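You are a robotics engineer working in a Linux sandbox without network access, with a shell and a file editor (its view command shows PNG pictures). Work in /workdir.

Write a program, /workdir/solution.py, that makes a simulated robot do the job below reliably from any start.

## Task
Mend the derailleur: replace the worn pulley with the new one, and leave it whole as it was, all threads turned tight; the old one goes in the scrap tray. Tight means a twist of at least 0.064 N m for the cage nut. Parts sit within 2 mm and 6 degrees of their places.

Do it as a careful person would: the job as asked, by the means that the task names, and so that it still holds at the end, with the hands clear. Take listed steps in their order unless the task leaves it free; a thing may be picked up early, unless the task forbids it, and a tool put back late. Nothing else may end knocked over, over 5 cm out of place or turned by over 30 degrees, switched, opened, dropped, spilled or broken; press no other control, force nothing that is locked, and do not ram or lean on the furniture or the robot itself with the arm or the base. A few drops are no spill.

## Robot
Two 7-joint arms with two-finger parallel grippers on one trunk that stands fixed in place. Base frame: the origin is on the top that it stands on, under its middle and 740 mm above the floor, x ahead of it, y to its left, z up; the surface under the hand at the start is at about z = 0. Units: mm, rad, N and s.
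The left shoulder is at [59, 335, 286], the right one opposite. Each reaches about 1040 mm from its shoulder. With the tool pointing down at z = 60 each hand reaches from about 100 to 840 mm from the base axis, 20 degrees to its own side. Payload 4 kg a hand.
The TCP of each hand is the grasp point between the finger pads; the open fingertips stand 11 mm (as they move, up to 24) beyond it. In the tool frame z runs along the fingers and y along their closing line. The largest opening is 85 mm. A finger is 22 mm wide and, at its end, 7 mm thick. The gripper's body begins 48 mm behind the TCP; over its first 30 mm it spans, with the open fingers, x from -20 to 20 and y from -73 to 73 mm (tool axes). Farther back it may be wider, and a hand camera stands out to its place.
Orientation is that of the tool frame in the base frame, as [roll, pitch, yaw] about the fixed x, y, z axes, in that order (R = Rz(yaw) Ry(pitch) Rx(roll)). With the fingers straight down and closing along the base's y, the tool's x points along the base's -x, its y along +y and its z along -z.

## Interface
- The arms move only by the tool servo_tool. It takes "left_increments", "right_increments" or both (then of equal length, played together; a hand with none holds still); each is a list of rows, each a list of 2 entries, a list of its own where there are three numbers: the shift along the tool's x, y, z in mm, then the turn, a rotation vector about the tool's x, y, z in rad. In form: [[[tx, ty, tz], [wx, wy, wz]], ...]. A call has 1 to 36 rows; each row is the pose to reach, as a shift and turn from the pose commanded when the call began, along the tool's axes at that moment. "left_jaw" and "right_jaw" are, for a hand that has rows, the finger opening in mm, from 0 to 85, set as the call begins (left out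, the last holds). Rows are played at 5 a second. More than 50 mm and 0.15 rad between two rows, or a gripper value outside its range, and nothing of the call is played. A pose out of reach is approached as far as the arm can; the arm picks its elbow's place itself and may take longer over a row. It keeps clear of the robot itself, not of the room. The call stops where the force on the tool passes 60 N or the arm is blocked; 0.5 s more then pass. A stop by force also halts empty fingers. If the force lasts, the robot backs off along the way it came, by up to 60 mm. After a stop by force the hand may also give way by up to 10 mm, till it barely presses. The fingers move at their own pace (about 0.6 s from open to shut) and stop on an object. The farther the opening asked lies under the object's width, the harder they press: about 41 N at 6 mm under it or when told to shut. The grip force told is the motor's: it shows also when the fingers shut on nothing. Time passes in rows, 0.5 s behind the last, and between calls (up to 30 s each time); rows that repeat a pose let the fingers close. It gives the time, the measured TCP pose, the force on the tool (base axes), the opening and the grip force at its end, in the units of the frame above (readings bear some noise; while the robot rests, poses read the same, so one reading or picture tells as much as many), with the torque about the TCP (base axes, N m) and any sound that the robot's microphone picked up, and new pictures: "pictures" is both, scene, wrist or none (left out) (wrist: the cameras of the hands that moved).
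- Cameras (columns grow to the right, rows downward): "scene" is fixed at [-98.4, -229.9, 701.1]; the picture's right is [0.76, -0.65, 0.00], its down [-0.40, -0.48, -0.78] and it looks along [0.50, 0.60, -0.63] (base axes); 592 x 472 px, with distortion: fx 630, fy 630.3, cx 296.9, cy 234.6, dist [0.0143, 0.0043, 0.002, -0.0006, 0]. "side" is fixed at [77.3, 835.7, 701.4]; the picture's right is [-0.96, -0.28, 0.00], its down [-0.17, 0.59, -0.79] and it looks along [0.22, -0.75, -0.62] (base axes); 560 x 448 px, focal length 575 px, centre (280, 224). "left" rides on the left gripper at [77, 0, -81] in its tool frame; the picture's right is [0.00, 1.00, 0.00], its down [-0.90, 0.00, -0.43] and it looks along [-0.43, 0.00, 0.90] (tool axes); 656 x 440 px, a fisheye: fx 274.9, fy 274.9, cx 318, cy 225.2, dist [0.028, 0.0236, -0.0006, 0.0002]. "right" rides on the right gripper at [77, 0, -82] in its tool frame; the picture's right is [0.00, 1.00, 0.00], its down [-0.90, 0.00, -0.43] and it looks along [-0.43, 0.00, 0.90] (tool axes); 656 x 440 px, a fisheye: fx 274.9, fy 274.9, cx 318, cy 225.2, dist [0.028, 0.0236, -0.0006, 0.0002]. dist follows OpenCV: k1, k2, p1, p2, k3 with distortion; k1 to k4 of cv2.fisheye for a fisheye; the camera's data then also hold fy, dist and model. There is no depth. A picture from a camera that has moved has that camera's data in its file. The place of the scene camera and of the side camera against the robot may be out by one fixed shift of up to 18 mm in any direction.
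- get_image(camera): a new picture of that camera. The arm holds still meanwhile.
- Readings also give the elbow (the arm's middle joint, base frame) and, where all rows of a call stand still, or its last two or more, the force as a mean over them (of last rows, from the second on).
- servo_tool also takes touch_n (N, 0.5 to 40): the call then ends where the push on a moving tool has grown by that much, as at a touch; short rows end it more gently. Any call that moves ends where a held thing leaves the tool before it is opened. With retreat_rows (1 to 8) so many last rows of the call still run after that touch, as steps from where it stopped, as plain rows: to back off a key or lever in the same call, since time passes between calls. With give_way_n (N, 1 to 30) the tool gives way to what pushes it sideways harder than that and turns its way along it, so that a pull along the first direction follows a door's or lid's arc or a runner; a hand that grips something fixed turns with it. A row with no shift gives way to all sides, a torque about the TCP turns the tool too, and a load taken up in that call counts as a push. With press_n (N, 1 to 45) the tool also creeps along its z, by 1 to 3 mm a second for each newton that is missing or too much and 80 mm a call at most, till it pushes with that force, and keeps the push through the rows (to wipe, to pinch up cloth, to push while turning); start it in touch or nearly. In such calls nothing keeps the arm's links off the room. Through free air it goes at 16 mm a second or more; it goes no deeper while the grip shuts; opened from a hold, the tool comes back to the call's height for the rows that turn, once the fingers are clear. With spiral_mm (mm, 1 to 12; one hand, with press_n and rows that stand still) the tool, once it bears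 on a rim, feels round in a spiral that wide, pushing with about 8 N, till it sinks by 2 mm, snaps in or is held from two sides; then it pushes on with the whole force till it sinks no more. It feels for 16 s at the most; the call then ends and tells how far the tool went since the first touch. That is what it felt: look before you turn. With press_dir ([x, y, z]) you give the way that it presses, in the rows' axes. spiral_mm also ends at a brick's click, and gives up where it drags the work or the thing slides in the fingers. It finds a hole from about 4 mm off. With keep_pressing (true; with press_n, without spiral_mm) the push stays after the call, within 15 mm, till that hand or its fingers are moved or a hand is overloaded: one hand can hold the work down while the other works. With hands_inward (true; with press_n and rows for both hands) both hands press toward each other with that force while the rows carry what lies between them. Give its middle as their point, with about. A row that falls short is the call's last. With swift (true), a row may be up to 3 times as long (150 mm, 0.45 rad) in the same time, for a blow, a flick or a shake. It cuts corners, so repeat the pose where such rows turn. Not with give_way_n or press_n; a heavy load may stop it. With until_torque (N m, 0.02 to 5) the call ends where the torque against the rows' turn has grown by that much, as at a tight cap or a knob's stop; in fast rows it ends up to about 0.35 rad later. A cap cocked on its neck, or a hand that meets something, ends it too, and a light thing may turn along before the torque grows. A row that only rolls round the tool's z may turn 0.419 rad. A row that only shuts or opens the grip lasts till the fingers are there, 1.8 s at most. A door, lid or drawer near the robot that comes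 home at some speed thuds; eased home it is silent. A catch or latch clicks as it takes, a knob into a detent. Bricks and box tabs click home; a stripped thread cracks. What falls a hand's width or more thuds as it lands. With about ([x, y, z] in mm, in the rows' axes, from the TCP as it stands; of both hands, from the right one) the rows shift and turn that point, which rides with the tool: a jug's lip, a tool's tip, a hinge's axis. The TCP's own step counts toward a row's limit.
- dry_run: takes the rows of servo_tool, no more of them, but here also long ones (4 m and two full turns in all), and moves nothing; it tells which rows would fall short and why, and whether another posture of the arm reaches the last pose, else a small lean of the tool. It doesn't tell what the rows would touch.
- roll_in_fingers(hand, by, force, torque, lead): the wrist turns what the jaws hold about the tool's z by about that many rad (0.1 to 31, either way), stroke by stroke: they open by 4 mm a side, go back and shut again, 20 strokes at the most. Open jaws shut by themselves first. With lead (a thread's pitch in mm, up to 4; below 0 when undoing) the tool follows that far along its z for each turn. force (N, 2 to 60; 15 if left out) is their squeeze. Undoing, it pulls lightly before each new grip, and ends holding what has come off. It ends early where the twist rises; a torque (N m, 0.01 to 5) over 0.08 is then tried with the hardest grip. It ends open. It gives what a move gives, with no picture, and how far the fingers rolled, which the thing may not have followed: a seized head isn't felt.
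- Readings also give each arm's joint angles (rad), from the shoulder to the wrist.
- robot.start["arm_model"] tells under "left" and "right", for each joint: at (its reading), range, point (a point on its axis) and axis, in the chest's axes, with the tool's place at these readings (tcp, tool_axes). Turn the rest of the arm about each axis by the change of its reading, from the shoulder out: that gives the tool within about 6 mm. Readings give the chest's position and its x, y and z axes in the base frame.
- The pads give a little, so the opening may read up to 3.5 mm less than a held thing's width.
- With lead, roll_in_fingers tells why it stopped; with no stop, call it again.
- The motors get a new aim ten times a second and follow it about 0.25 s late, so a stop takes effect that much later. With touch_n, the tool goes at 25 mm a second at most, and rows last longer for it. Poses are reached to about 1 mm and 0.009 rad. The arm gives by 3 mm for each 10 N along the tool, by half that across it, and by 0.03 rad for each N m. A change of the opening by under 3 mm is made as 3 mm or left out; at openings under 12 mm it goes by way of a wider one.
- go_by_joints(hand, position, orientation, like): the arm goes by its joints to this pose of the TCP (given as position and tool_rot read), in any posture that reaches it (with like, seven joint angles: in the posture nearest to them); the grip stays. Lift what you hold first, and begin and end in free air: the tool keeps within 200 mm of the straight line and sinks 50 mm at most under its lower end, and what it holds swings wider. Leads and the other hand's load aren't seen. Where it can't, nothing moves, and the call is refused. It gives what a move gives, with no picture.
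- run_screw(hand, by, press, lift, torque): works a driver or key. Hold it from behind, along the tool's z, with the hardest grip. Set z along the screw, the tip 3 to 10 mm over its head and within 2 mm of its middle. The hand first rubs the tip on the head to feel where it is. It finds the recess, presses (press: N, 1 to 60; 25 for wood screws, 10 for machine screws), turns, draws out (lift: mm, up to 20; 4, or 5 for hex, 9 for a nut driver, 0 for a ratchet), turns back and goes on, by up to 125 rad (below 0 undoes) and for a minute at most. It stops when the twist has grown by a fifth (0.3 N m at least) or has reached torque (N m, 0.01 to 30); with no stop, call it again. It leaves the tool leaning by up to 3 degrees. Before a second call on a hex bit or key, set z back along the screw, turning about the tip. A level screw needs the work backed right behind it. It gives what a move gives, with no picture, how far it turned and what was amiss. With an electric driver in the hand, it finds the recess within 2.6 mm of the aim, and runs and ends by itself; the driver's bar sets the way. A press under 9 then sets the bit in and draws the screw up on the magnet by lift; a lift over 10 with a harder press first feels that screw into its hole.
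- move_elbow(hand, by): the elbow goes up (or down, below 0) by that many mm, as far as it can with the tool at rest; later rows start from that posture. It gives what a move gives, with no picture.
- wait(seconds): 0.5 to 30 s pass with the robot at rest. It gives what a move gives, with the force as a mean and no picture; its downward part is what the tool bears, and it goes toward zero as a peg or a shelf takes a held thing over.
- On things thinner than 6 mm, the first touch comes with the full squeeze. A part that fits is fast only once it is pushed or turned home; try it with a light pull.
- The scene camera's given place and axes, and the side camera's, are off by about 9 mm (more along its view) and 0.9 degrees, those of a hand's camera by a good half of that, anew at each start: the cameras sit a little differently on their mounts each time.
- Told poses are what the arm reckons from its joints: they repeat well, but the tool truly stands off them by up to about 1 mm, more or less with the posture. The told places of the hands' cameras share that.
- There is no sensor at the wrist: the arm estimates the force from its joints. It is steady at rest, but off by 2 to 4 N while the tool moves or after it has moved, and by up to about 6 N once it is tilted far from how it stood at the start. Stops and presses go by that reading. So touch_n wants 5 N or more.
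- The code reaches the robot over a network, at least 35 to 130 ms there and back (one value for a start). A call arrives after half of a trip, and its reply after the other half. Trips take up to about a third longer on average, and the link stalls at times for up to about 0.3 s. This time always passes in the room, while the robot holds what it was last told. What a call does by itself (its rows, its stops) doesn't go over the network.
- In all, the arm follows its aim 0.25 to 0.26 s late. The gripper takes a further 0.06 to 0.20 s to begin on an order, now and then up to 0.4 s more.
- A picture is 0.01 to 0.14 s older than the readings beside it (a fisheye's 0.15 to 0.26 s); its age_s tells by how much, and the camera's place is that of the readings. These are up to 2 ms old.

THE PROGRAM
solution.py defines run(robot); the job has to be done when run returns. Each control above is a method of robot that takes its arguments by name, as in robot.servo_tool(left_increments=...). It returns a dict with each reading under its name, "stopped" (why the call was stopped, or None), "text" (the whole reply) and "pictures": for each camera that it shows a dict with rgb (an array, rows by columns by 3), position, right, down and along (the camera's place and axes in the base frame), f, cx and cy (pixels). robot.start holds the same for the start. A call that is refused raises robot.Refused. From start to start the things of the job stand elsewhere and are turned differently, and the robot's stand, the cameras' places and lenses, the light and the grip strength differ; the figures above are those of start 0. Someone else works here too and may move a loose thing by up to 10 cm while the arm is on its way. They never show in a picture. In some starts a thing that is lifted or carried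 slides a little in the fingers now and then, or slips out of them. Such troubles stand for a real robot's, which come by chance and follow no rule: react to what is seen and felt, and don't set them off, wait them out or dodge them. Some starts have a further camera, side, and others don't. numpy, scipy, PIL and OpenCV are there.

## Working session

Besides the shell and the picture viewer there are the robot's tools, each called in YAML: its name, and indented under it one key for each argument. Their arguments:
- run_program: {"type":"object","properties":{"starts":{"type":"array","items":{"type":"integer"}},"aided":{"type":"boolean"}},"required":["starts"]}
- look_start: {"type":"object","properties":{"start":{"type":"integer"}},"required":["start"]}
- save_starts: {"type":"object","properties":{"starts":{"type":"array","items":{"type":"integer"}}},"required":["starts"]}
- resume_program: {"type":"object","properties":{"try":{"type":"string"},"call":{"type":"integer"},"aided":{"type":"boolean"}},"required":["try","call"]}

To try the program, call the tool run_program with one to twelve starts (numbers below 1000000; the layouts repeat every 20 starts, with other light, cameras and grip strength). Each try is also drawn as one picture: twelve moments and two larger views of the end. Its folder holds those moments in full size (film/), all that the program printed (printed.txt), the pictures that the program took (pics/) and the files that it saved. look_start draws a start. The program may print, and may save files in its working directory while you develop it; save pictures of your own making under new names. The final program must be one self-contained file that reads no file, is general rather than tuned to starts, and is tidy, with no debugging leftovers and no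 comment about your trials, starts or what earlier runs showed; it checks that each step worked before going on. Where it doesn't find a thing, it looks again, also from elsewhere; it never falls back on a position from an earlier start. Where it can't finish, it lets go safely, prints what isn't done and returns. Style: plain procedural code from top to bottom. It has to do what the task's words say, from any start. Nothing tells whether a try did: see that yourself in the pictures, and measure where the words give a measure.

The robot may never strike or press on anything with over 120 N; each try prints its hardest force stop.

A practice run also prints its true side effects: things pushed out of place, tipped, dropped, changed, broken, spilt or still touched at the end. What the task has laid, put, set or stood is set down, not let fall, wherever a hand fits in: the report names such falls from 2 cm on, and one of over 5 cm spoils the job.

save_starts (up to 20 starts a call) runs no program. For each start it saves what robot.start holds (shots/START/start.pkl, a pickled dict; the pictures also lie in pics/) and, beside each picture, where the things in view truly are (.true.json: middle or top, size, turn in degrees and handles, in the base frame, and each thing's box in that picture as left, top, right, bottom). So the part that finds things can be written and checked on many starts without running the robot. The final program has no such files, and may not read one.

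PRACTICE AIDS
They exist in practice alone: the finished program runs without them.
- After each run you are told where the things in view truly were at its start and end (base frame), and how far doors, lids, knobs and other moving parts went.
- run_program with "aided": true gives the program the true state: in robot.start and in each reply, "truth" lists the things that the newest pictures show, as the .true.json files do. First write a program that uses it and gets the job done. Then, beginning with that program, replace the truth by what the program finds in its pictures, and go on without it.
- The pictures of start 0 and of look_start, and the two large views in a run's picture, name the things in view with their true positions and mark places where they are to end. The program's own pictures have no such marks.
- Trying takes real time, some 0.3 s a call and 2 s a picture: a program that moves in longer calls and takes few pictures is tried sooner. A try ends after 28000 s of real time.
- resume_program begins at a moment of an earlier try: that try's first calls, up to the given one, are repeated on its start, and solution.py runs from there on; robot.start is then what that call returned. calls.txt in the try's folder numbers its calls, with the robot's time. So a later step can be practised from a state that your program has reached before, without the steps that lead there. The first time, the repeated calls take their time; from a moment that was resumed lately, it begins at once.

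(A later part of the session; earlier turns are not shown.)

run_program:
  starts: [200,202,203,211,201,204,213,206,209,210]
  aided: true

```text
start 200: the program ran to its end; ended at 1300 s after 795 calls; force stops 0; side effects: dr worn was dropped, not set down; picture: runs/025_start200/film.png
truly, at the start (base frame, mm): dust shield middle [315.0, 332.0, 88.0], turned -90.0 degrees; pulley middle [205.0, 180.0, 21.0], turned -90.0 degrees; dust shield middle [315.0, 268.0, 88.0], turned -90.0 degrees; pulley middle [315.0, 268.0, 82.0], turned -90.0 degrees; outer cage plate middle [315.0, 300.0, 92.0], turned -90.0 degrees; cage nut middle [315.0, 332.0, 98.0], turned -90.0 degrees; cage nut middle [315.0, 268.0, 98.0], turned -90.0 degrees; worn pulley middle [315.0, 332.0, 82.0], turned -90.0 degrees; scrap tray top [325.0, 142.0, 13.0], turned -90.0 degrees; pedal cage frame middle [385.0, -5.0, 65.0], turned -90.0 degrees; tread block middle [390.0, -102.0, 53.0], turned -90.0 degrees; outer end plate middle [315.0, -5.0, 20.0], turned -90.0 degrees; tread block middle [310.0, -102.0, 53.0], turned -90.0 degrees; black dust cap middle [248.0, -5.0, 22.0], turned -90.0 degrees; scrap tray middle [325.0, 142.0, 22.0], turned -90.0 degrees; block board middle [290.0, -40.0, 14.0], turned -90.0 degrees
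truly, at the end (base frame, mm): pulley middle [315.0, 333.0, 82.0], turned 17.0 degrees; dust shield middle [315.0, 269.0, 88.0], turned -90.0 degrees; pulley middle [315.0, 268.0, 82.0], turned -90.0 degrees; outer cage plate middle [314.0, 301.0, 92.0], turned -90.0 degrees; cage nut middle [314.0, 333.0, 98.0], turned 60.0 degrees; cage nut middle [315.0, 269.0, 98.0], turned 59.0 degrees; worn pulley middle [324.0, 140.0, 17.0], turned -166.0 degrees; scrap tray top [325.0, 142.0, 13.0], turned -90.0 degrees; derailleur stand middle [315.0, 296.0, 56.0], turned -90.0 degrees; derailleur board middle [300.0, 300.0, 11.0], turned -90.0 degrees; scrap tray middle [325.0, 142.0, 22.0], turned -90.0 degrees; derailleur leaflet middle [560.0, 312.0, 133.0], turned -90.0 degrees; pedal cage frame middle [385.0, -5.0, 65.0], turned -90.0 degrees; outer end plate middle [315.0, -5.0, 20.0], turned -90.0 degrees; brass block nut middle [190.0, 25.0, 21.0], turned -90.0 degrees; black dust cap middle [248.0, -5.0, 22.0], turned -90.0 degrees
worn p scra DROP L t- (11,-164,15 t0 e1) f+
The derailleur is mended.

start 202: the program ran to its end; ended at 2574 s after 1701 calls; force stops 0; side effects: none; picture: runs/025_start202/film.png
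truly, at the start (base frame, mm): dust shield middle [315.0, 332.0, 88.0], turned -90.0 degrees; pulley middle [205.0, 180.0, 21.0], turned -90.0 degrees; dust shield middle [315.0, 268.0, 88.0], turned -90.0 degrees; pulley middle [315.0, 268.0, 82.0], turned -90.0 degrees; outer cage plate middle [315.0, 300.0, 92.0], turned -90.0 degrees; cage nut middle [315.0, 332.0, 98.0], turned -90.0 degrees; cage nut middle [315.0, 268.0, 98.0], turned -90.0 degrees; worn pulley middle [315.0, 332.0, 82.0], turned -90.0 degrees; scrap tray top [325.0, 142.0, 13.0], turned -90.0 degrees; pedal cage frame middle [385.0, -5.0, 65.0], turned -90.0 degrees; tread block middle [390.0, -102.0, 53.0], turned -90.0 degrees; outer end plate middle [315.0, -5.0, 20.0], turned -90.0 degrees; tread block middle [310.0, -102.0, 53.0], turned -90.0 degrees; scrap tray middle [325.0, 142.0, 22.0], turned -90.0 degrees; black dust cap middle [248.0, -5.0, 22.0], turned -90.0 degrees; derailleur leaflet middle [560.0, 311.0, 133.0], turned -89.0 degrees
truly, at the end (base frame, mm): dust shield middle [316.0, 270.0, 91.0], turned 163.0 degrees; pulley middle [315.0, 332.0, 82.0], turned 0.0 degrees; dust shield middle [315.0, 268.0, 87.0], turned -90.0 degrees; pulley middle [315.0, 268.0, 82.0], turned -90.0 degrees; outer cage plate middle [287.0, 452.0, 11.0], turned -90.0 degrees; cage nut middle [355.0, 397.0, 14.0], turned 150.0 degrees; cage nut middle [351.0, 440.0, 14.0], turned 60.0 degrees; worn pulley middle [328.0, 138.0, 17.0], turned -89.0 degrees; scrap tray top [325.0, 142.0, 13.0], turned -90.0 degrees; derailleur stand middle [315.0, 296.0, 56.0], turned -90.0 degrees; derailleur board middle [300.0, 300.0, 11.0], turned -90.0 degrees; scrap tray middle [325.0, 142.0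, 22.0], turned -90.0 degrees; derailleur leaflet middle [560.0, 311.0, 133.0], turned -89.0 degrees; tread block middle [390.0, -102.0, 53.0], turned -90.0 degrees; tread block middle [310.0, -102.0, 53.0], turned -90.0 degrees; pedal cage frame middle [385.0, -5.0, 65.0], turned -90.0 degrees
dust s park L t- (73,26,14 t90 e6) f- (74,23,12 t90 e8) f- (75,21,11 t90 e8) f- (69,25,36 t90 e18) f- none t- (74,19,14 t90 e5) f- (74,15,12 t90 e8) f- (74,14,11 t90 e8) f- (67,18,35 t90 e18) f- (65,30,31 t180 e21) f- none t- (71,25,12 t180 e1) f+ L t- (75,13,13 t0 e2) f- (101,-75,12 t0 e2) f+
dust s put_ DROP L t- none t- none t- none t- none t- none t- none t- none t- none t- none t- none t- none t- none t- none t- none t- none t- none t- none t- none
Not finished: Failed('the dust shield could not be put in its place')
Not done: fit the dust shield, fit the cage plate, fit the first cage nut, fit the second cage nut

start 203: the program ran to its end; ended at 1406 s after 856 calls; force stops 0; side effects: none; picture: runs/025_start203/film.png
truly, at the start (base frame, mm): dust shield middle [315.0, 382.0, 88.0], turned -90.0 degrees; pulley middle [205.0, 230.0, 21.0], turned -90.0 degrees; dust shield middle [315.0, 318.0, 88.0], turned -90.0 degrees; pulley middle [315.0, 318.0, 82.0], turned -90.0 degrees; outer cage plate middle [315.0, 350.0, 92.0], turned -90.0 degrees; cage nut middle [315.0, 382.0, 98.0], turned -90.0 degrees; cage nut middle [315.0, 318.0, 98.0], turned -90.0 degrees; worn pulley middle [315.0, 382.0, 82.0], turned -90.0 degrees; scrap tray top [325.0, 192.0, 13.0], turned -90.0 degrees; tread block middle [390.0, -52.0, 53.0], turned -90.0 degrees; pedal cage frame middle [385.0, 45.0, 65.0], turned -90.0 degrees; tread block middle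 [310.0, -52.0, 53.0], turned -90.0 degrees; chrome barrel middle [245.0, -52.0, 52.0], turned -90.0 degrees; outer end plate middle [315.0, 45.0, 20.0], turned -90.0 degrees; block board middle [290.0, 10.0, 14.0], turned -90.0 degrees; black dust cap middle [248.0, 45.0, 22.0], turned -90.0 degrees
truly, at the end (base frame, mm): dust shield middle [316.0, 383.0, 88.0], turned -107.0 degrees; pulley middle [317.0, 383.0, 82.0], turned 17.0 degrees; dust shield middle [316.0, 319.0, 88.0], turned -90.0 degrees; pulley middle [316.0, 318.0, 82.0], turned -90.0 degrees; outer cage plate middle [316.0, 351.0, 92.0], turned -90.0 degrees; cage nut middle [316.0, 383.0, 98.0], turned -1.0 degrees; cage nut middle [316.0, 319.0, 98.0], turned 119.0 degrees; worn pulley middle [331.0, 188.0, 17.0], turned -90.0 degrees; scrap tray top [326.0, 192.0, 13.0], turned -90.0 degrees; derailleur stand middle [316.0, 346.0, 56.0], turned -90.0 degrees; derailleur board middle [301.0, 350.0, 11.0], turned -90.0 degrees; scrap tray middle [326.0, 192.0, 22.0], turned -90.0 degrees; derailleur leaflet middle [566.0, 344.0, 133.0], turned -92.0 degrees; pedal cage frame middle [385.0, 45.0, 65.0], turned -90.0 degrees; outer end plate middle [315.0, 45.0, 20.0], turned -90.0 degrees; brass block nut middle [190.0, 75.0, 21.0], turned -90.0 degrees
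second park DROP L t- (-11,101,14 t0 e1) f+
new pu put_ DROP L t- (0,30,82 t0 e2) f+
The derailleur is mended.

start 211: the program ran to its end; ended at 1765 s after 978 calls; force stops 0; side effects: none; picture: runs/025_start211/film.png
truly, at the start (base frame, mm): dust shield middle [315.0, 432.0, 88.0], turned -90.0 degrees; pulley middle [205.0, 280.0, 21.0], turned -90.0 degrees; dust shield middle [315.0, 368.0, 88.0], turned -90.0 degrees; pulley middle [315.0, 368.0, 82.0], turned -90.0 degrees; outer cage plate middle [315.0, 400.0, 92.0], turned -90.0 degrees; cage nut middle [315.0, 432.0, 98.0], turned -90.0 degrees; cage nut middle [315.0, 368.0, 98.0], turned -90.0 degrees; worn pulley middle [315.0, 432.0, 82.0], turned -90.0 degrees; scrap tray top [325.0, 242.0, 13.0], turned -90.0 degrees; tread block middle [390.0, -2.0, 53.0], turned -90.0 degrees; pedal cage frame middle [385.0, 95.0, 65.0], turned -90.0 degrees; tread block middle [310.0, -2.0, 53.0], turned -90.0 degrees; chrome barrel middle [245.0, -2.0, 52.0], turned -90.0 degrees; outer end plate middle [315.0, 95.0, 20.0], turned -90.0 degrees; black dust cap middle [248.0, 95.0, 22.0], turned -90.0 degrees; block board middle [290.0, 60.0, 14.0], turned -90.0 degrees
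truly, at the end (base frame, mm): dust shield middle [315.0, 433.0, 88.0], turned -92.0 degrees; pulley middle [315.0, 432.0, 82.0], turned 17.0 degrees; dust shield middle [315.0, 369.0, 88.0], turned -90.0 degrees; pulley middle [315.0, 368.0, 82.0], turned -90.0 degrees; outer cage plate middle [315.0, 400.0, 92.0], turned -90.0 degrees; cage nut middle [315.0, 433.0, 98.0], turned -73.0 degrees; cage nut middle [315.0, 369.0, 98.0], turned -1.0 degrees; worn pulley middle [329.0, 239.0, 17.0], turned -90.0 degrees; scrap tray top [325.0, 242.0, 13.0], turned -90.0 degrees; derailleur stand middle [315.0, 396.0, 56.0], turned -90.0 degrees; derailleur board middle [300.0, 400.0, 11.0], turned -90.0 degrees; scrap tray middle [325.0, 242.0, 22.0], turned -90.0 degrees; derailleur leaflet middle [563.0, 399.0, 133.0], turned -90.0 degrees; pedal cage frame middle [385.0, 95.0, 65.0], turned -90.0 degrees; outer end plate middle [315.0, 95.0, 20.0], turned -90.0 degrees; brass block nut middle [190.0, 125.0, 21.0], turned -90.0 degrees
first  park DROP L t- (-20,137,15 t90 e1) f+ t- (-26,145,15 t90 e0) f+
cage p put_ t- (-109,106,13 t0 e2) f+
first  put_ DROP L t- (-8,113,14 t90 e2) f+
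The derailleur is mended.

start 201: the program ran to its end; ended at 1034 s after 652 calls; force stops 0; side effects: none; picture: runs/025_start201/film.png
truly, at the start (base frame, mm): dust shield middle [365.0, 82.0, 88.0], turned -90.0 degrees; pulley middle [255.0, -70.0, 21.0], turned -90.0 degrees; dust shield middle [365.0, 18.0, 88.0], turned -90.0 degrees; pulley middle [365.0, 18.0, 82.0], turned -90.0 degrees; outer cage plate middle [365.0, 50.0, 92.0], turned -90.0 degrees; cage nut middle [365.0, 82.0, 98.0], turned -90.0 degrees; cage nut middle [365.0, 18.0, 98.0], turned -90.0 degrees; worn pulley middle [365.0, 82.0, 82.0], turned -90.0 degrees; scrap tray top [375.0, -108.0, 13.0], turned -90.0 degrees; pedal cage frame middle [435.0, -255.0, 65.0], turned -90.0 degrees; tread block middle [440.0, -352.0, 53.0], turned -90.0 degrees; outer end plate middle [365.0, -255.0, 20.0], turned -90.0 degrees; tread block middle [360.0, -352.0, 53.0], turned -90.0 degrees; derailleur leaflet middle [618.0, 85.0, 133.0], turned -90.0 degrees; derailleur stand middle [365.0, 45.0, 56.0], turned -90.0 degrees; scrap tray middle [375.0, -108.0, 22.0], turned -90.0 degrees
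truly, at the end (base frame, mm): dust shield middle [364.0, 82.0, 88.0], turned -89.0 degrees; pulley middle [255.0, -71.0, 21.0], turned -90.0 degrees; dust shield middle [365.0, 18.0, 88.0], turned -89.0 degrees; pulley middle [365.0, 18.0, 82.0], turned -89.0 degrees; outer cage plate middle [364.0, 50.0, 92.0], turned -89.0 degrees; cage nut middle [281.0, 138.0, 15.0], turned -179.0 degrees; cage nut middle [365.0, 18.0, 98.0], turned -89.0 degrees; worn pulley middle [364.0, 82.0, 82.0], turned -89.0 degrees; scrap tray top [375.0, -108.0, 13.0], turned -90.0 degrees; derailleur stand middle [364.0, 46.0, 56.0], turned -89.0 degrees; derailleur board middle [350.0, 50.0, 11.0], turned -90.0 degrees; scrap tray middle [375.0, -108.0, 22.0], turned -90.0 degrees; derailleur leaflet middle [618.0, 85.0, 133.0], turned -90.0 degrees; tread block middle [360.0, -352.0, 53.0], turned -90.0 degrees; chrome barrel middle [295.0, -352.0, 52.0], turned -90.0 degrees; tread block middle [440.0, -352.0, 53.0], turned -90.0 degrees
first  park DROP L t- (-253,37,4 t90 e1) f+ t- (-80,88,14 t90 e2) f+ t- (-79,87,14 t90 e2) f+ t- (-79,86,14 t90 e3) f+ t- (-80,86,15 t90 e1) f+ t- (-81,86,14 t90 e1) f+ t- (-81,87,14 t90 e1) f+ t- (-79,86,14 t90 e2) f+ t- (-80,86,14 t90 e1) f+
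Not finished: Failed('the first cage nut could not be put in its place')
Not done: take off the first cage nut, take off the second cage nut, take off the cage plate, take off the dust shield, scrap the worn pulley, fit the new pulley, fit the dust shield, fit the cage plate, fit the first cage nut, fit the second cage nut

start 204: the program ran to its end; ended at 2101 s after 1297 calls; force stops 0; side effects: none; picture: runs/025_start204/film.png
truly, at the start (base frame, mm): dust shield middle [365.0, 82.0, 77.0], turned -90.0 degrees; dust shield middle [365.0, 82.0, 88.0], turned -90.0 degrees; pulley middle [255.0, -70.0, 21.0], turned -90.0 degrees; dust shield middle [365.0, 18.0, 77.0], turned -90.0 degrees; dust shield middle [365.0, 18.0, 88.0], turned -90.0 degrees; pulley middle [365.0, 18.0, 82.0], turned -90.0 degrees; outer cage plate middle [365.0, 50.0, 92.0], turned -90.0 degrees; cage nut middle [365.0, 82.0, 98.0], turned -90.0 degrees; cage nut middle [365.0, 18.0, 98.0], turned -90.0 degrees; worn pulley middle [365.0, 82.0, 82.0], turned -90.0 degrees; scrap tray top [375.0, -108.0, 13.0], turned -90.0 degrees; pedal cage frame middle [435.0, -255.0, 65.0], turned -90.0 degrees; tread block middle [440.0, -352.0, 53.0], turned -90.0 degrees; tread block middle [360.0, -352.0, 53.0], turned -90.0 degrees; outer end plate middle [365.0, -255.0, 20.0], turned -90.0 degrees; derailleur leaflet middle [613.0, 65.0, 133.0], turned -91.0 degrees
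truly, at the end (base frame, mm): dust shield middle [364.0, 82.0, 77.0], turned -91.0 degrees; dust shield middle [364.0, 83.0, 88.0], turned 91.0 degrees; pulley middle [363.0, 83.0, 82.0], turned 147.0 degrees; dust shield middle [363.0, 19.0, 77.0], turned -90.0 degrees; dust shield middle [363.0, 18.0, 88.0], turned -90.0 degrees; pulley middle [363.0, 18.0, 82.0], turned -90.0 degrees; outer cage plate middle [363.0, 51.0, 92.0], turned 90.0 degrees; cage nut middle [364.0, 82.0, 98.0], turned -50.0 degrees; cage nut middle [363.0, 18.0, 98.0], turned 4.0 degrees; worn pulley middle [377.0, -111.0, 17.0], turned -89.0 degrees; scrap tray top [375.0, -108.0, 13.0], turned -90.0 degrees; derailleur stand middle [363.0, 46.0, 56.0], turned -91.0 degrees; derailleur board middle [350.0, 50.0, 11.0], turned -90.0 degrees; scrap tray middle [375.0, -108.0, 22.0], turned -90.0 degrees; derailleur leaflet middle [613.0, 65.0, 133.0], turned -91.0 degrees; pedal cage frame middle [435.0, -255.0, 65.0], turned -90.0 degrees
cage p park L t- (-70,-7,13 t0 e3) f- (-88,10,13 t0 e3) f- (-92,41,13 t0 e3) f- (-81,80,12 t0 e11) f+
dust s park DROP L t- (35,76,12 t0 e4) f+
new pu put_ DROP L t- (-67,-91,17 t0 e5) f+
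first  put_ t- (-104,27,15 t0 e1) f+ L t- (-87,5,14 t0 e1) f+
second put_ t- (-74,118,15 t0 e2) f+
The derailleur is mended.

start 213: the program ran to its end; ended at 1747 s after 1262 calls; force stops 1, the hardest at 62 N; side effects: none; picture: runs/025_start213/film.png
truly, at the start (base frame, mm): dust shield middle [365.0, 282.0, 88.0], turned -90.0 degrees; pulley middle [255.0, 130.0, 21.0], turned -90.0 degrees; dust shield middle [365.0, 218.0, 77.0], turned -90.0 degrees; dust shield middle [365.0, 218.0, 88.0], turned -90.0 degrees; pulley middle [365.0, 218.0, 82.0], turned -90.0 degrees; outer cage plate middle [365.0, 250.0, 92.0], turned -90.0 degrees; cage nut middle [365.0, 282.0, 98.0], turned -90.0 degrees; cage nut middle [365.0, 218.0, 98.0], turned -90.0 degrees; worn pulley middle [365.0, 282.0, 82.0], turned -90.0 degrees; scrap tray top [375.0, 92.0, 13.0], turned -90.0 degrees; pedal cage frame middle [435.0, -55.0, 65.0], turned -90.0 degrees; scrap tray middle [375.0, 92.0, 22.0], turned -90.0 degrees; outer end plate middle [365.0, -55.0, 20.0], turned -90.0 degrees; black dust cap middle [298.0, -55.0, 22.0], turned -90.0 degrees; tread block middle [360.0, -152.0, 53.0], turned -90.0 degrees; brass block nut middle [240.0, -25.0, 21.0], turned -90.0 degrees
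truly, at the end (base frame, mm): dust shield middle [297.0, 135.0, 11.0], turned -29.0 degrees; pulley middle [365.0, 281.0, 82.0], turned -83.0 degrees; dust shield middle [365.0, 218.0, 77.0], turned -90.0 degrees; dust shield middle [365.0, 218.0, 88.0], turned -90.0 degrees; pulley middle [365.0, 217.0, 82.0], turned -90.0 degrees; outer cage plate middle [262.0, 70.0, 11.0], turned 180.0 degrees; cage nut middle [345.0, 391.0, 14.0], turned -165.0 degrees; cage nut middle [415.0, 356.0, 14.0], turned 105.0 degrees; worn pulley middle [380.0, 89.0, 17.0], turned -20.0 degrees; scrap tray top [376.0, 92.0, 13.0], turned -90.0 degrees; derailleur stand middle [365.0, 245.0, 56.0], turned -90.0 degrees; derailleur board middle [351.0, 250.0, 11.0], turned -90.0 degrees; scrap tray middle [376.0, 92.0, 22.0], turned -90.0 degrees; derailleur leaflet middle [612.0, 272.0, 133.0], turned -90.0 degrees; tread block middle [360.0, -152.0, 53.0], turned -90.0 degrees; chrome barrel middle [295.0, -152.0, 52.0], turned -90.0 degrees
dust s park DROP L t- (-81,52,12 t0 e2) f+
worn p scra DROP L t- (5,-178,14 t0 e3) f+
dust s put_ DROP L t- none t- none t- none t- none t- none t- none t- none t- none t- none t- none t- none t- none t- none t- none t- none t- none t- (0,-32,89 t0 e2) L f- (-67,-113,12 t0 e2)
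Not finished: Failed('the dust shield could not be put in its place')
Not done: fit the dust shield, fit the cage plate, fit the first cage nut, fit the second cage nut

start 206: the program ran to its end; ended at 2192 s after 1305 calls; force stops 0; side effects: none; picture: runs/025_start206/film.png
truly, at the start (base frame, mm): dust shield middle [365.0, 332.0, 88.0], turned -90.0 degrees; pulley middle [255.0, 180.0, 21.0], turned -90.0 degrees; dust shield middle [365.0, 268.0, 88.0], turned -90.0 degrees; pulley middle [365.0, 268.0, 82.0], turned -90.0 degrees; outer cage plate middle [365.0, 300.0, 92.0], turned -90.0 degrees; cage nut middle [365.0, 332.0, 98.0], turned -90.0 degrees; cage nut middle [365.0, 268.0, 98.0], turned -90.0 degrees; worn pulley middle [365.0, 332.0, 82.0], turned -90.0 degrees; scrap tray top [359.0, 150.0, 13.0], turned -80.0 degrees; pedal cage frame middle [435.0, -5.0, 65.0], turned -90.0 degrees; outer end plate middle [365.0, -5.0, 20.0], turned -90.0 degrees; tread block middle [360.0, -102.0, 53.0], turned -90.0 degrees; black dust cap middle [298.0, -5.0, 22.0], turned -90.0 degrees; tread block middle [440.0, -102.0, 53.0], turned -90.0 degrees; chrome barrel middle [295.0, -102.0, 52.0], turned -90.0 degrees; scrap tray middle [359.0, 150.0, 22.0], turned -80.0 degrees
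truly, at the end (base frame, mm): dust shield middle [363.0, 332.0, 88.0], turned -17.0 degrees; pulley middle [363.0, 332.0, 82.0], turned -98.0 degrees; dust shield middle [363.0, 268.0, 88.0], turned -90.0 degrees; pulley middle [363.0, 268.0, 82.0], turned -91.0 degrees; outer cage plate middle [363.0, 300.0, 92.0], turned -89.0 degrees; cage nut middle [363.0, 332.0, 98.0], turned -90.0 degrees; cage nut middle [363.0, 268.0, 98.0], turned 61.0 degrees; worn pulley middle [356.0, 146.0, 17.0], turned -81.0 degrees; scrap tray top [359.0, 150.0, 13.0], turned -80.0 degrees; derailleur stand middle [363.0, 296.0, 56.0], turned -90.0 degrees; derailleur board middle [350.0, 300.0, 11.0], turned -90.0 degrees; scrap tray middle [359.0, 150.0, 22.0], turned -80.0 degrees; derailleur leaflet middle [614.0, 301.0, 133.0], turned -91.0 degrees; pedal cage frame middle [435.0, -5.0, 65.0], turned -90.0 degrees; outer end plate middle [365.0, -5.0, 20.0], turned -90.0 degrees; brass block nut middle [240.0, 25.0, 21.0], turned -90.0 degrees
first  park DROP L t- (34,115,14 t90 e1) f+ t- (-92,-176,14 t90 e5) f+ t- (81,-110,13 t90 e3) f+ t- (-95,-173,15 t90 e4) f+ t- (79,-87,14 t90 e3) f+ t- (-96,-172,14 t90 e3) f+ t- (76,-111,14 t90 e3) f+
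dust s park DROP L t- (21,109,12 t0 e2) f+
new pu put_ L t- (-29,-86,24 t144 e2) f+
cage p put_ t+
The derailleur is mended.

start 209: the program ran to its end; ended at 1432 s after 891 calls; force stops 0; side effects: dr worn was dropped, not set down; picture: runs/025_start209/film.png
truly, at the start (base frame, mm): dust shield middle [365.0, 332.0, 88.0], turned -90.0 degrees; pulley middle [255.0, 180.0, 21.0], turned -90.0 degrees; dust shield middle [365.0, 268.0, 88.0], turned -90.0 degrees; pulley middle [365.0, 268.0, 82.0], turned -90.0 degrees; outer cage plate middle [365.0, 300.0, 92.0], turned -90.0 degrees; cage nut middle [365.0, 332.0, 98.0], turned -90.0 degrees; cage nut middle [365.0, 268.0, 98.0], turned -90.0 degrees; worn pulley middle [365.0, 332.0, 82.0], turned -90.0 degrees; scrap tray top [375.0, 142.0, 13.0], turned -90.0 degrees; pedal cage frame middle [435.0, -5.0, 65.0], turned -90.0 degrees; tread block middle [360.0, -102.0, 53.0], turned -90.0 degrees; outer end plate middle [365.0, -5.0, 20.0], turned -90.0 degrees; tread block middle [440.0, -102.0, 53.0], turned -90.0 degrees; black dust cap middle [298.0, -5.0, 22.0], turned -90.0 degrees; derailleur leaflet middle [612.0, 334.0, 133.0], turned -89.0 degrees; chrome barrel middle [295.0, -102.0, 52.0], turned -90.0 degrees
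truly, at the end (base frame, mm): pulley middle [365.0, 331.0, 82.0], turned -82.0 degrees; dust shield middle [364.0, 268.0, 88.0], turned -90.0 degrees; pulley middle [364.0, 267.0, 82.0], turned -90.0 degrees; outer cage plate middle [364.0, 299.0, 92.0], turned -90.0 degrees; cage nut middle [365.0, 331.0, 98.0], turned 118.0 degrees; cage nut middle [364.0, 267.0, 98.0], turned 59.0 degrees; worn pulley middle [379.0, 140.0, 17.0], turned 76.0 degrees; scrap tray top [376.0, 142.0, 13.0], turned -90.0 degrees; derailleur stand middle [364.0, 295.0, 56.0], turned -90.0 degrees; derailleur board middle [351.0, 300.0, 11.0], turned -90.0 degrees; scrap tray middle [376.0, 142.0, 22.0], turned -90.0 degrees; derailleur leaflet middle [612.0, 334.0, 133.0], turned -89.0 degrees; pedal cage frame middle [435.0, -5.0, 65.0], turned -90.0 degrees; outer end plate middle [365.0, -5.0, 20.0], turned -90.0 degrees; brass block nut middle [240.0, 25.0, 21.0], turned -90.0 degrees; tread block middle [360.0, -102.0, 53.0], turned -90.0 degrees
worn p scra DROP L t- (9,-167,16 t0 e1) f+
first  put_ DROP L t- (28,49,35 t0 e2) f+
The derailleur is mended.

start 210: the program ran to its end; ended at 1427 s after 883 calls; force stops 0; side effects: none; picture: runs/025_start210/film.png
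truly, at the start (base frame, mm): dust shield middle [365.0, 432.0, 88.0], turned -90.0 degrees; pulley middle [255.0, 280.0, 21.0], turned -90.0 degrees; dust shield middle [365.0, 368.0, 88.0], turned -90.0 degrees; pulley middle [365.0, 368.0, 82.0], turned -90.0 degrees; outer cage plate middle [365.0, 400.0, 92.0], turned -90.0 degrees; cage nut middle [365.0, 432.0, 98.0], turned -90.0 degrees; cage nut middle [365.0, 368.0, 98.0], turned -90.0 degrees; worn pulley middle [365.0, 432.0, 82.0], turned -90.0 degrees; scrap tray top [375.0, 242.0, 13.0], turned -90.0 degrees; tread block middle [360.0, -2.0, 53.0], turned -90.0 degrees; tread block middle [440.0, -2.0, 53.0], turned -90.0 degrees; chrome barrel middle [295.0, -2.0, 52.0], turned -90.0 degrees; pedal cage frame middle [435.0, 95.0, 65.0], turned -90.0 degrees; outer end plate middle [365.0, 95.0, 20.0], turned -90.0 degrees; black dust cap middle [298.0, 95.0, 22.0], turned -90.0 degrees; block board middle [340.0, 60.0, 14.0], turned -90.0 degrees
truly, at the end (base frame, mm): dust shield middle [364.0, 431.0, 88.0], turned -66.0 degrees; pulley middle [364.0, 431.0, 82.0], turned 0.0 degrees; pulley middle [364.0, 366.0, 82.0], turned -90.0 degrees; outer cage plate middle [363.0, 399.0, 92.0], turned -91.0 degrees; cage nut middle [363.0, 431.0, 98.0], turned -1.0 degrees; cage nut middle [364.0, 367.0, 98.0], turned 1.0 degrees; worn pulley middle [375.0, 242.0, 17.0], turned 72.0 degrees; scrap tray top [375.0, 242.0, 13.0], turned -90.0 degrees; derailleur stand middle [363.0, 394.0, 56.0], turned -90.0 degrees; derailleur board middle [350.0, 400.0, 11.0], turned -90.0 degrees; scrap tray middle [375.0, 242.0, 22.0], turned -90.0 degrees; derailleur leaflet middle [614.0, 388.0, 133.0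], turned -88.0 degrees; pedal cage frame middle [435.0, 95.0, 65.0], turned -90.0 degrees; outer end plate middle [365.0, 95.0, 20.0], turned -90.0 degrees; brass block nut middle [240.0, 125.0, 21.0], turned -90.0 degrees; black dust cap middle [298.0, 95.0, 22.0], turned -90.0 degrees
worn p scra DROP L t- (0,4,89 t8 e4) f+
first  put_ DROP L t- (1,9,98 t180 e2) f+
The derailleur is mended.
```

```bash
cd /workdir && ls && ls dev && wc -l dev/main.py solution.py && ls -d */ | head -50
```

```text
dev
pics
runs
shots
solution.py
start0
build.py
cam.py
dbghead.py
est.py
exp_drop.py
exp_hard.py
exp_plain.py
exp_post.py
exp_slip.py
fit0.py
grid.py
h0.npy
lg.sh
lib0.py
lib1.py
m_left0.png
m_left1.png
m_right0.png
m_right1.png
m_scene0.png
m_scene1.png
main.py
main_v1.py
main_v2.py
main_v3.py
main_v4.py
main_v5.py
main_v6.py
main_v7.py
mont.py
names.py
o1.png
o2.png
off.py
resume.py
summ.py
t1.py
t2.py
t3.py
t4.py
t5.py
t6.py
  1417 dev/main.py
  1505 solution.py
  2922 total
dev/
pics/
runs/
shots/
start0/
```

```bash
cd /workdir && sed -n 1,420p dev/main.py
```

```text
"""Replace the worn pulley of the derailleur, with the left arm and its hand camera.

Lengths are in mm and angles in rad. A part's place is the middle of its underside.
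"""
from contextlib import suppress
from functools import lru_cache
from itertools import product
from types import SimpleNamespace

import cv2
import numpy as np
from scipy import ndimage
from scipy.optimize import least_squares
from scipy.spatial.transform import Rotation
#DBGHEAD

# Sizes of the work. Levels count from the top of the outer cage plate.
PLATE_OVER_TABLE = 93.6
STUD_LEVEL, LOW_LEVEL, STAND_LEVEL, BOARD_LEVEL = 9.0, -35.0, -64.6, -84.1
STAND_HALF, TRAY_HALF = (64.7, 54.8), (55.0, 50.0)
TRAY_RIM, TRAY_FLOOR, PEG_SHOULDER, PEG_TOP = 25.0, 4.0, 8.0, 13.0
STUD_OFFSET = 32.0
THREAD_LENGTH, THREAD_PITCH = 5.0, 0.8
THREAD_TURN = 2 * np.pi * THREAD_LENGTH / THREAD_PITCH

# How the arm works.
TRAVEL_LEVEL, SURVEY_LEVEL, SEARCH_HEIGHT = 52.0, 165.0, 320.0
SHOULDER, CAMERA = np.array([59.0, 335.0, 286.0]), np.array([77.0, 0.0, -81.0])
UPPER_ARM, FOREARM, WRIST_TO_TCP = 420.8, 314.4, 310.0
THIN_GAP, THICK_GAP = 0.4, 1.3
TOUCH = 6.0
DRAG = 30.0
STROKE = 4 * np.pi / 3
TIGHT = 0.15
MAP_HALF = 300
CORNERS = np.array([(1, 1), (-1, 1), (-1, -1), (1, -1), (1, 1)])


class Failed(Exception):
    """A step that could not be done."""


class Lost(Exception):
    """A part is not where it should be."""


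# ---------------------------------------------------------------- geometry

def at(xy, z):
    return np.array([xy[0], xy[1], z], float)


def turned(points, angle):
    """Points of the plane, turned about the origin."""
    c, s = np.cos(angle), np.sin(angle)
    return np.asarray(points, float) @ np.array([[c, s], [-s, c]])


def nearest(angle, period, wanted):
    """The angle, changed by whole periods so that it lies nearest to the wanted one."""
    return angle + period * np.round((wanted - angle) / period)


def beside(points, middle, turn, half):
    """How far points lie beside a level rectangle, seen from above; below 0 within it."""
    return (np.abs(turned(points[..., :2] - middle[:2], -turn)) - half).max(-1)


def down(yaw, lean=0.0):
    """Tool axes with the fingers down, leaning about their closing line."""
    return Rotation.from_euler("ZY", [yaw, -lean]).as_matrix() @ np.diag([-1.0, 1.0, -1.0])


def tip_length(opening):
    """How far the fingertips stand beyond the TCP."""
    return np.sqrt(57.5 ** 2 - (opening / 2 - 5.5) ** 2) - 33.8


def ring(radius, x=0.0):
    """An outline holds a row for each edge point: x, y, the outward normal, and two depths (see sunk)."""
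    angles = np.linspace(0, 2 * np.pi, max(16, int(2 * np.pi * radius)), endpoint=False)
    normals = np.c_[np.cos(angles), np.sin(angles)]
    return np.c_[normals * radius + [x, 0], normals, 0 * normals]


def edge(a, b, step=1.0):
    a, b = np.array(a, float), np.array(b, float)
    length = np.linalg.norm(b - a)
    count = max(1, round(length / step))
    points = a + np.outer((np.arange(count) + 0.5) / count, b - a)
    return np.c_[points, np.tile(turned((b - a) / length, -np.pi / 2), (count, 1)), 0 * points]


def sunk(outline, upper, lower):
    """A wall between two depths under the top: its lower edge is the one seen where it faces the camera."""
    return outline + [0, 0, 0, 0, upper, lower]


def rectangle(half, corner):
    x, y = half
    return np.vstack([edge((s * (x - corner), s * y), (-s * (x - corner), s * y), 2.0) for s in (1, -1)]
                     + [edge((s * x, -s * (y - corner)), (s * x, s * (y - corner)), 2.0) for s in (1, -1)])


def turned_outline(outline, angle):
    return np.c_[turned(outline[:, :2], angle), turned(outline[:, 2:4], angle), outline[:, 4:]]


def repeated(outline, count):
    return np.vstack([turned_outline(outline, 2 * np.pi * k / count) for k in range(count)])


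def filled(discs, thick):
    """Some 200 points that fill a flat part made of discs, each given by its place along x and its radius."""
    x, y = np.meshgrid(*[np.arange(-45, 45, 0.25)] * 2)
    within = np.any([np.hypot(x - middle, y) < radius for middle, radius in discs], 0)
    stride = round(np.sqrt(within.sum() / 200))
    x, y, within = x[::stride, ::stride], y[::stride, ::stride], within[::stride, ::stride]
    return np.c_[x[within], y[within], thick * (np.arange(within.sum()) * 0.618 % 1 - 0.5)]


def describe_parts():
    """Each outline lies so that the fingers close along its y; that repeats with the period."""
    def part(name, outline, least, period, discs, thick, width, seat):
        half = max(middle + radius for middle, radius in discs)
        return SimpleNamespace(name=name, outline=outline, least=least, period=period, points=filled(discs, thick),
                               thick=thick, width=width, half=half, seat=seat, grain=0.5 if width > 30 else 0.25,
                               gap=THICK_GAP if thick > 5 else THIN_GAP, stud=None, place=None, turn=0.0, spot=None)

    nut = np.vstack([repeated(edge((2.9, 6), (-2.9, 6)), 6), ring(2.8)])
    end = ring(11.9, STUD_OFFSET)
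    plate = sunk(repeated(np.vstack([end[end[:, 0] > 24], edge((22, 7.8), (-22, 7.8))]), 2), 0, 4)
    bar = [(x, 7.8) for x in range(-24, 25, 4)] + [(-STUD_OFFSET, 11.9), (STUD_OFFSET, 11.9)]
    shield = np.vstack([sunk(ring(11.8), 0.3, 2.5), ring(4.3)])
    tooth = np.vstack([edge((2.7, 18.6), (1.3, 22.0)), edge((1, 22.3), (-1, 22.3)),
                       edge((-1.3, 22.0), (-2.7, 18.6)), edge((-3.4, 17.9), (-6.8, 16.9))])
    hub = np.vstack([ring(15.6), ring(6.1), ring(4.3)])
    pulley = np.vstack([sunk(repeated(tooth, 11), 1.7, 6.3), hub])
    parts = SimpleNamespace(
        nuts=[part(name + " cage nut", nut, 0.55, np.pi / 3, [(0, 6.5)], 9.0, 12.0, 0.0) for name in ("first", "second")],
        plate=part("cage plate", plate, 0.45, np.pi, bar, 4.0, 15.8, -4.0),
        shield=part("dust shield", shield, 0.4, None, [(0, 11.8)], 3.6, 23.0, -8.0),
        worn=part("worn pulley", hub, 0.35, None, [(0, 20.0)], 8.0, 44.0, -16.0),
        new=part("new pulley", pulley, 0.35, np.pi / 11, [(0, 21.0)], 8.0, 43.7, -16.0))
    parts.all = [*parts.nuts, parts.plate, parts.shield, parts.worn, parts.new]
    return parts


# ---------------------------------------------------------------- pictures

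def view_of(picture, mount):
    """A hand picture with its camera's pose, put right by the mount's shift and turn."""
    axes = np.array([picture["right"], picture["down"], picture["along"]], float)
    return SimpleNamespace(picture=picture, eye=picture["position"] + mount[:3] @ axes,
                           axes=Rotation.from_rotvec(mount[3:]).as_matrix() @ axes)


def project(view, points):
    lens = view.picture
    q = (points - view.eye) @ view.axes.T
    radius = np.hypot(q[..., 0], q[..., 1]) + 1e-9
    angle = np.arctan2(radius, q[..., 2])
    scale = angle * np.polyval([*lens["dist"][3::-1], 1.0], angle ** 2) / radius
    return np.stack([lens["cx"] + lens["f"] * scale * q[..., 0], lens["cy"] + lens["fy"] * scale * q[..., 1]], -1)


def sight_line(view, points, z):
    """The points at height z that show at the same pixels."""
    return view.eye + (points - view.eye) * (z - view.eye[2]) / (points[..., 2:] - view.eye[2])


def top_view(view, middle, half, grain, turn=0.0):
    """The picture laid on the level plane through middle; unturned, rows run along x and columns along y."""
    steps = np.arange(-half, half + grain / 2, grain)
    xy = turned(np.stack(np.meshgrid(steps, steps, indexing="ij"), -1), turn)
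    pixels = project(view, middle + np.dstack([xy, 0 * xy[..., 0]])).astype(np.float32)
    return cv2.remap(view.picture["rgb"], pixels[..., 0], pixels[..., 1], cv2.INTER_CUBIC).astype(np.float32)


def match(view, outline, guess, search, turns=(0.0,), grain=0.25, tone=lambda image: np.sqrt(image + 4)):
    """Fit an outline to the edges on the level plane through guess. The score runs from 0 to 1."""
    half = np.ceil(np.hypot(outline[:, 0], outline[:, 1]).max() + 2 * outline[:, 5].max() + search + 10 * grain)
    image = tone(top_view(view, guess, half, grain))
    gx, gy = (4 * ndimage.gaussian_filter(image, (1.2, 1.2, 0), order=order) for order in ((1, 0, 0), (0, 1, 0)))
    tensor = [(gx * gx).sum(2), (gx * gy).sum(2), (gy * gy).sum(2)]

    def across(xx, xy, yy, nx, ny):
        return np.sqrt(np.maximum(xx * nx * nx + 2 * xy * nx * ny + yy * ny * ny, 0))

    def as_seen(angle):
        points = turned_outline(outline, angle)
        slant = (view.eye[:2] - guess[:2] - points[:, :2]) / (view.eye[2] - guess[2])
        depth = np.where((slant * points[:, 2:4]).sum(1) > 0, points[:, 5], points[:, 4])
        return points[:, :2] + np.clip(slant, -2, 2) * depth[:, None], points[:, 2:4]

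    strengths = [across(*tensor, np.cos(a), np.sin(a)) for a in np.arange(16) * np.pi / 16]
    votes = [np.maximum(strengths[k] - strengths[k - 8], 0) for k in range(16)]
    votes = [vote ** 2 / (vote ** 2 + 0.7) for vote in votes]
    reach, score = int(search / grain), -1.0
    for angle in turns:
        xy, normals = as_seen(angle)
        cells = np.round((xy + half) / grain).astype(int)
        ways = np.round(np.arctan2(normals[:, 1], normals[:, 0]) * 16 / np.pi).astype(int) % 16
        total = sum(votes[k][i - reach:i + reach + 1, j - reach:j + reach + 1] for (i, j), k in zip(cells, ways))
        if total.max() / len(xy) > score:
            score, turn = total.max() / len(xy), angle
            shift = (np.array(np.unravel_index(total.argmax(), total.shape)) - reach) * grain

    offsets = np.arange(-4, 4.1, 0.5) * grain
    for _ in range(4):
        xy, normals = as_seen(turn)
        cells = (xy[:, None] + shift + normals[:, None] * offsets[:, None] + half) / grain
        profile = across(*(ndimage.map_coordinates(t, [cells[..., 0], cells[..., 1]], order=1) for t in tensor),
                         normals[:, :1], normals[:, 1:])
        peak = np.clip(profile.argmax(1), 1, len(offsets) - 2)
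        before, top, after = (profile[np.arange(len(xy)), peak + k] for k in (-1, 0, 1))
        good = (top >= before) & (top >= after)
        gaps = offsets[peak] + good * 0.25 * grain * (before - after) / np.minimum(before - 2 * top + after, -1e-6)
        slopes = np.c_[normals, xy[:, 0] * normals[:, 1] - xy[:, 1] * normals[:, 0]]
        step = np.zeros(3)
        for _ in range(5):
            weights = good * top / (top + 1) / (1 + ((gaps - slopes @ step) / grain) ** 2)
            step = np.linalg.solve((slopes.T * weights) @ slopes + 1e-3 * np.eye(3), slopes.T @ (weights * gaps))
        shift, turn = shift + step[:2], turn + step[2]
    dbg_fit(top_view(view, guess, half, grain), (as_seen(turn)[0] + shift + half) / grain, score, guess + at(shift, 0), turn) #DBG
    return SimpleNamespace(place=guess + at(shift, 0), turn=turn, score=score)


def turns_of(part):
    """The turns at which a part's outline has to be tried."""
    if part.period is None:
        return [0.0]
    whole = 2 * part.period if part.period < 0.5 else part.period
    return np.linspace(0, whole, int(whole * part.half / 0.5), endpoint=False)


def best_fit(view, part, top, search, raises=(0.0,)):
    """The best fit of a part whose top shows near this point; it may lie higher by one of the raises."""
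    return max((match(view, part.outline, sight_line(view, top, top[2] + up), search, turns_of(part), part.grain)
                for up in raises), key=lambda fit: fit.score)


def nut_on_its_side(view, top):
    """The fit of a nut that lies on one of its flats, with its bore along the outline's x."""
    half = np.vstack([edge((4.4, 3.4), (-4.4, 3.4)), edge((4.5, -3.4), (4.5, 3.4)),
                      sunk(edge((4.4, 6.8), (-4.4, 6.8)), 6, 6)])
    return match(view, repeated(half, 2), top, 6, np.arange(0, np.pi, 0.07))


def yellowness(image):
    r, g, b = np.moveaxis(image, -1, 0)
    return (np.minimum(r, g) - b - np.abs(r - g) / 2) / (r + g + 30)


def yellow_tone(image):
    """Shows the stand's outline without the shading on its bevel."""
    return 50 * np.clip(yellowness(ndimage.gaussian_filter(image, (1, 1, 0))), 0.04, 0.2)[..., None]


def redness(image):
    r, g, b = np.moveaxis(image, -1, 0)
    return (r - np.maximum(g, b)) / (r + g + 30)


def blueness(image):
    r, g, b = np.moveaxis(image, -1, 0)
    return (b - r) / (r + b + 30)


def patches(view, colour, least, middle, half, area):
    """The middles of the patches of one colour that cover about this area, the largest first."""
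    mask = ndimage.gaussian_filter(colour(top_view(view, middle, half, 2.0)), 1.0) > least
    count, _, stats, centres = cv2.connectedComponentsWithStats(mask.astype(np.uint8))
    found = [k for k in range(1, count) if 0.25 * area < 4 * stats[k, 4] < 1.8 * area]
    found.sort(key=lambda k: -stats[k, 4])
    return [middle + at(2 * centres[k][::-1] - half, 0) for k in found[:10]]


def rectangles(view, colour, least, middle, half, size, corner):
    """The coloured rectangles of this size in a picture, the best fit first."""
    fits = [match(view, rectangle(size, corner), guess, 35, np.arange(0, np.pi, 0.03), 1.5)
            for guess in patches(view, colour, least, middle, half, 4 * size[0] * size[1])]
    return sorted((fit for fit in fits if fit.score > 0.6), key=lambda fit: -fit.score)


def crossing(view_a, a, view_b, b):
    """Where the two cameras' lines of sight through a and b meet, and by how much they miss."""
    rays = np.array([a - view_a.eye, view_b.eye - b]).T
    along = np.linalg.lstsq(rays, view_b.eye - view_a.eye, rcond=None)[0]
    near_a, near_b = view_a.eye + along[0] * rays[:, 0], view_b.eye - along[1] * rays[:, 1]
    return (near_a + near_b) / 2, np.linalg.norm(near_a - near_b)


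# ---------------------------------------------------------------- the arm

def measured(job, hand="left"):
    return (np.array(job.reading[hand + "_position"], float),
            Rotation.from_euler("xyz", job.reading[hand + "_tool_rot"]).as_matrix())


def opening(job):
    return job.reading["left_gripper_width"]


def easy_yaw(xy):
    """The yaw at which the wrist is in the middle of its range: the camera faces away from the shoulder."""
    return np.arctan2(xy[1] - SHOULDER[1], xy[0] - SHOULDER[0]) - np.pi


def yaw_and_lean(job):
    """The yaw is counted the way round that the wrist is wound."""
    yaw, wound = np.arctan2(-job.R[0, 1], job.R[1, 1]), job.reading["left_joint angles"][6]
    return nearest(yaw, 2 * np.pi, easy_yaw(job.p) - wound), np.arcsin(-job.R[2, 0])


def posture_for(p, R):
    """The joint angles for a pose, with the elbow over the line from the shoulder to the wrist."""
    wrist = p - WRIST_TO_TCP * R[:, 2] - SHOULDER
    elbow = np.arccos(np.clip((wrist @ wrist - UPPER_ARM ** 2 - FOREARM ** 2) / (2 * UPPER_ARM * FOREARM), -1, 1))
    swing = np.arctan2(wrist[1], wrist[0])
    bow = np.arctan2(np.hypot(*wrist[:2]), wrist[2]) - np.angle(UPPER_ARM + FOREARM * np.exp(1j * elbow))
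    hand = Rotation.from_euler("ZY", [swing, bow + elbow]).inv() * Rotation.from_matrix(R * [-1, -1, 1])
    return np.r_[-swing, bow, 0, elbow, hand.as_euler("ZYZ")]


def reachable(p, R):
    elbow, twist, bend, roll = posture_for(p, R)[3:]
    return 0.79 < elbow < 2.49 and abs(twist) < 1.3 and bend > 0.1 and abs(roll) < 2.9


def note(job, reading):
    """Keep a reading, and notice when a held part has gone."""
    job.reading = reading
    dbg_reading(job) #DBG
    if job.held and (opening(job) < job.held.width / 2 or "left the tool" in (reading["stopped"] or "")):
        job.held = None
        job.p, job.R = measured(job)
        raise Lost("slipped out of the fingers")


def servo(job, rows, jaw=None, **options):
    """Play rows and keep track of the commanded pose. Gives the reason of a stop, or None."""
    if jaw is not None:
        options["left_jaw"] = float(min(jaw, 85))
    rows = [[[float(v) for v in half] for half in row] for row in rows]
    reading = job.robot.servo_tool(left_increments=rows, **options)
    job.p, job.R = job.p + job.R @ rows[-1][0], job.R @ Rotation.from_rotvec(rows[-1][1]).as_matrix()
    note(job, reading)
    stopped = reading["stopped"] or ("out of reach" if "out of reach" in reading["text"] else None)
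    if stopped or "press_n" in options:
        job.p, job.R = measured(job)
    return stopped


def move(job, p, yaw=None, lean=None, step=30.0, **options):
    """Go along a straight line. Gives the reason of a stop, or None."""
    start, (yaw0, lean0) = job.p, yaw_and_lean(job)
    yaw, lean = yaw0 if yaw is None else yaw, lean0 if lean is None else lean
    count = int(max(np.linalg.norm(p - start) / step, np.hypot(yaw - yaw0, lean - lean0) / 0.13)) + 1
    for shares in np.array_split(np.arange(1, count + 1) / count, (count + 21) // 22):
        rows = [[job.R.T @ (start + t * (p - start) - job.p),
                 Rotation.from_matrix(job.R.T @ down(yaw0 + t * (yaw - yaw0), lean0 + t * (lean - lean0))).as_rotvec()]
                for t in shares]
        stopped = servo(job, rows, **options)
        if stopped:
            return stopped
    return None


def feel(job, z, step=1.0, force=TOUCH):
    """Go up or down to a height, but stop at a touch. Tells whether there was one."""
    return bool(move(job, at(job.p, z), step=step, touch_n=force))


def set_jaw(job, jaw):
    servo(job, [[[0, 0, 0], [0, 0, 0]]], jaw)


def fly(job, p, yaw, lean=0.0, jaw=None):
    """Rise clear of the work and go to a pose at least that high."""
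    lowest = job.level + TRAVEL_LEVEL + (job.held.slack if job.held else 0)
    p, R = at(p, max(p[2], lowest)), down(yaw, lean)
    if job.p[2] < lowest - 2 and move(job, at(job.p, lowest), step=20):
        raise Failed("the hand was stopped while rising")
    if move(job, p, yaw, lean, jaw=jaw) not in (None, "out of reach"):
        raise Failed("the hand was stopped on its way")

    # A last step by joints clears what the rows left over, and brings the elbow back over the line to the wrist.
    with suppress(job.robot.Refused):
        reading = job.robot.go_by_joints(hand="left", position=p.tolist(), like=posture_for(p, R).tolist(),
                                         orientation=Rotation.from_matrix(R).as_euler("xyz").tolist())
        job.p, job.R = p, R
        note(job, reading)
    if np.linalg.norm(measured(job)[0] - p) > 8:
        job.p, job.R = measured(job)
        raise Failed("the hand did not reach its place")


def look(job):
    """A picture from the hand, once it has come to rest."""
    for _ in range(6):
        p, R = measured(job)
        note(job, job.robot.wait(seconds=0.5))
        if np.linalg.norm(measured(job)[0] - p) < 0.15 and np.abs(measured(job)[1] - R).max() < 0.0015:
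            break
    reply = job.robot.get_image(camera="left")
    dbg_picture(job, reply) #DBG
    return view_of(reply["pictures"]["left"], job.mount)


def look_at(job, target, yaw, height=None, jaw=None):
    """Look at a point from above, leaning the tool only where the arm is short of room."""
    height = height or job.level + TRAVEL_LEVEL
    for lean in np.arange(0, 0.61, 0.05):
        R = down(yaw, lean)
        sight = R @ [-0.17, 0.0, 1.0]
        p = target - R @ CAMERA
        p = p + sight * (height - p[2]) / sight[2]
        if reachable(p, R):
            fly(job, p, yaw, lean, jaw)
```

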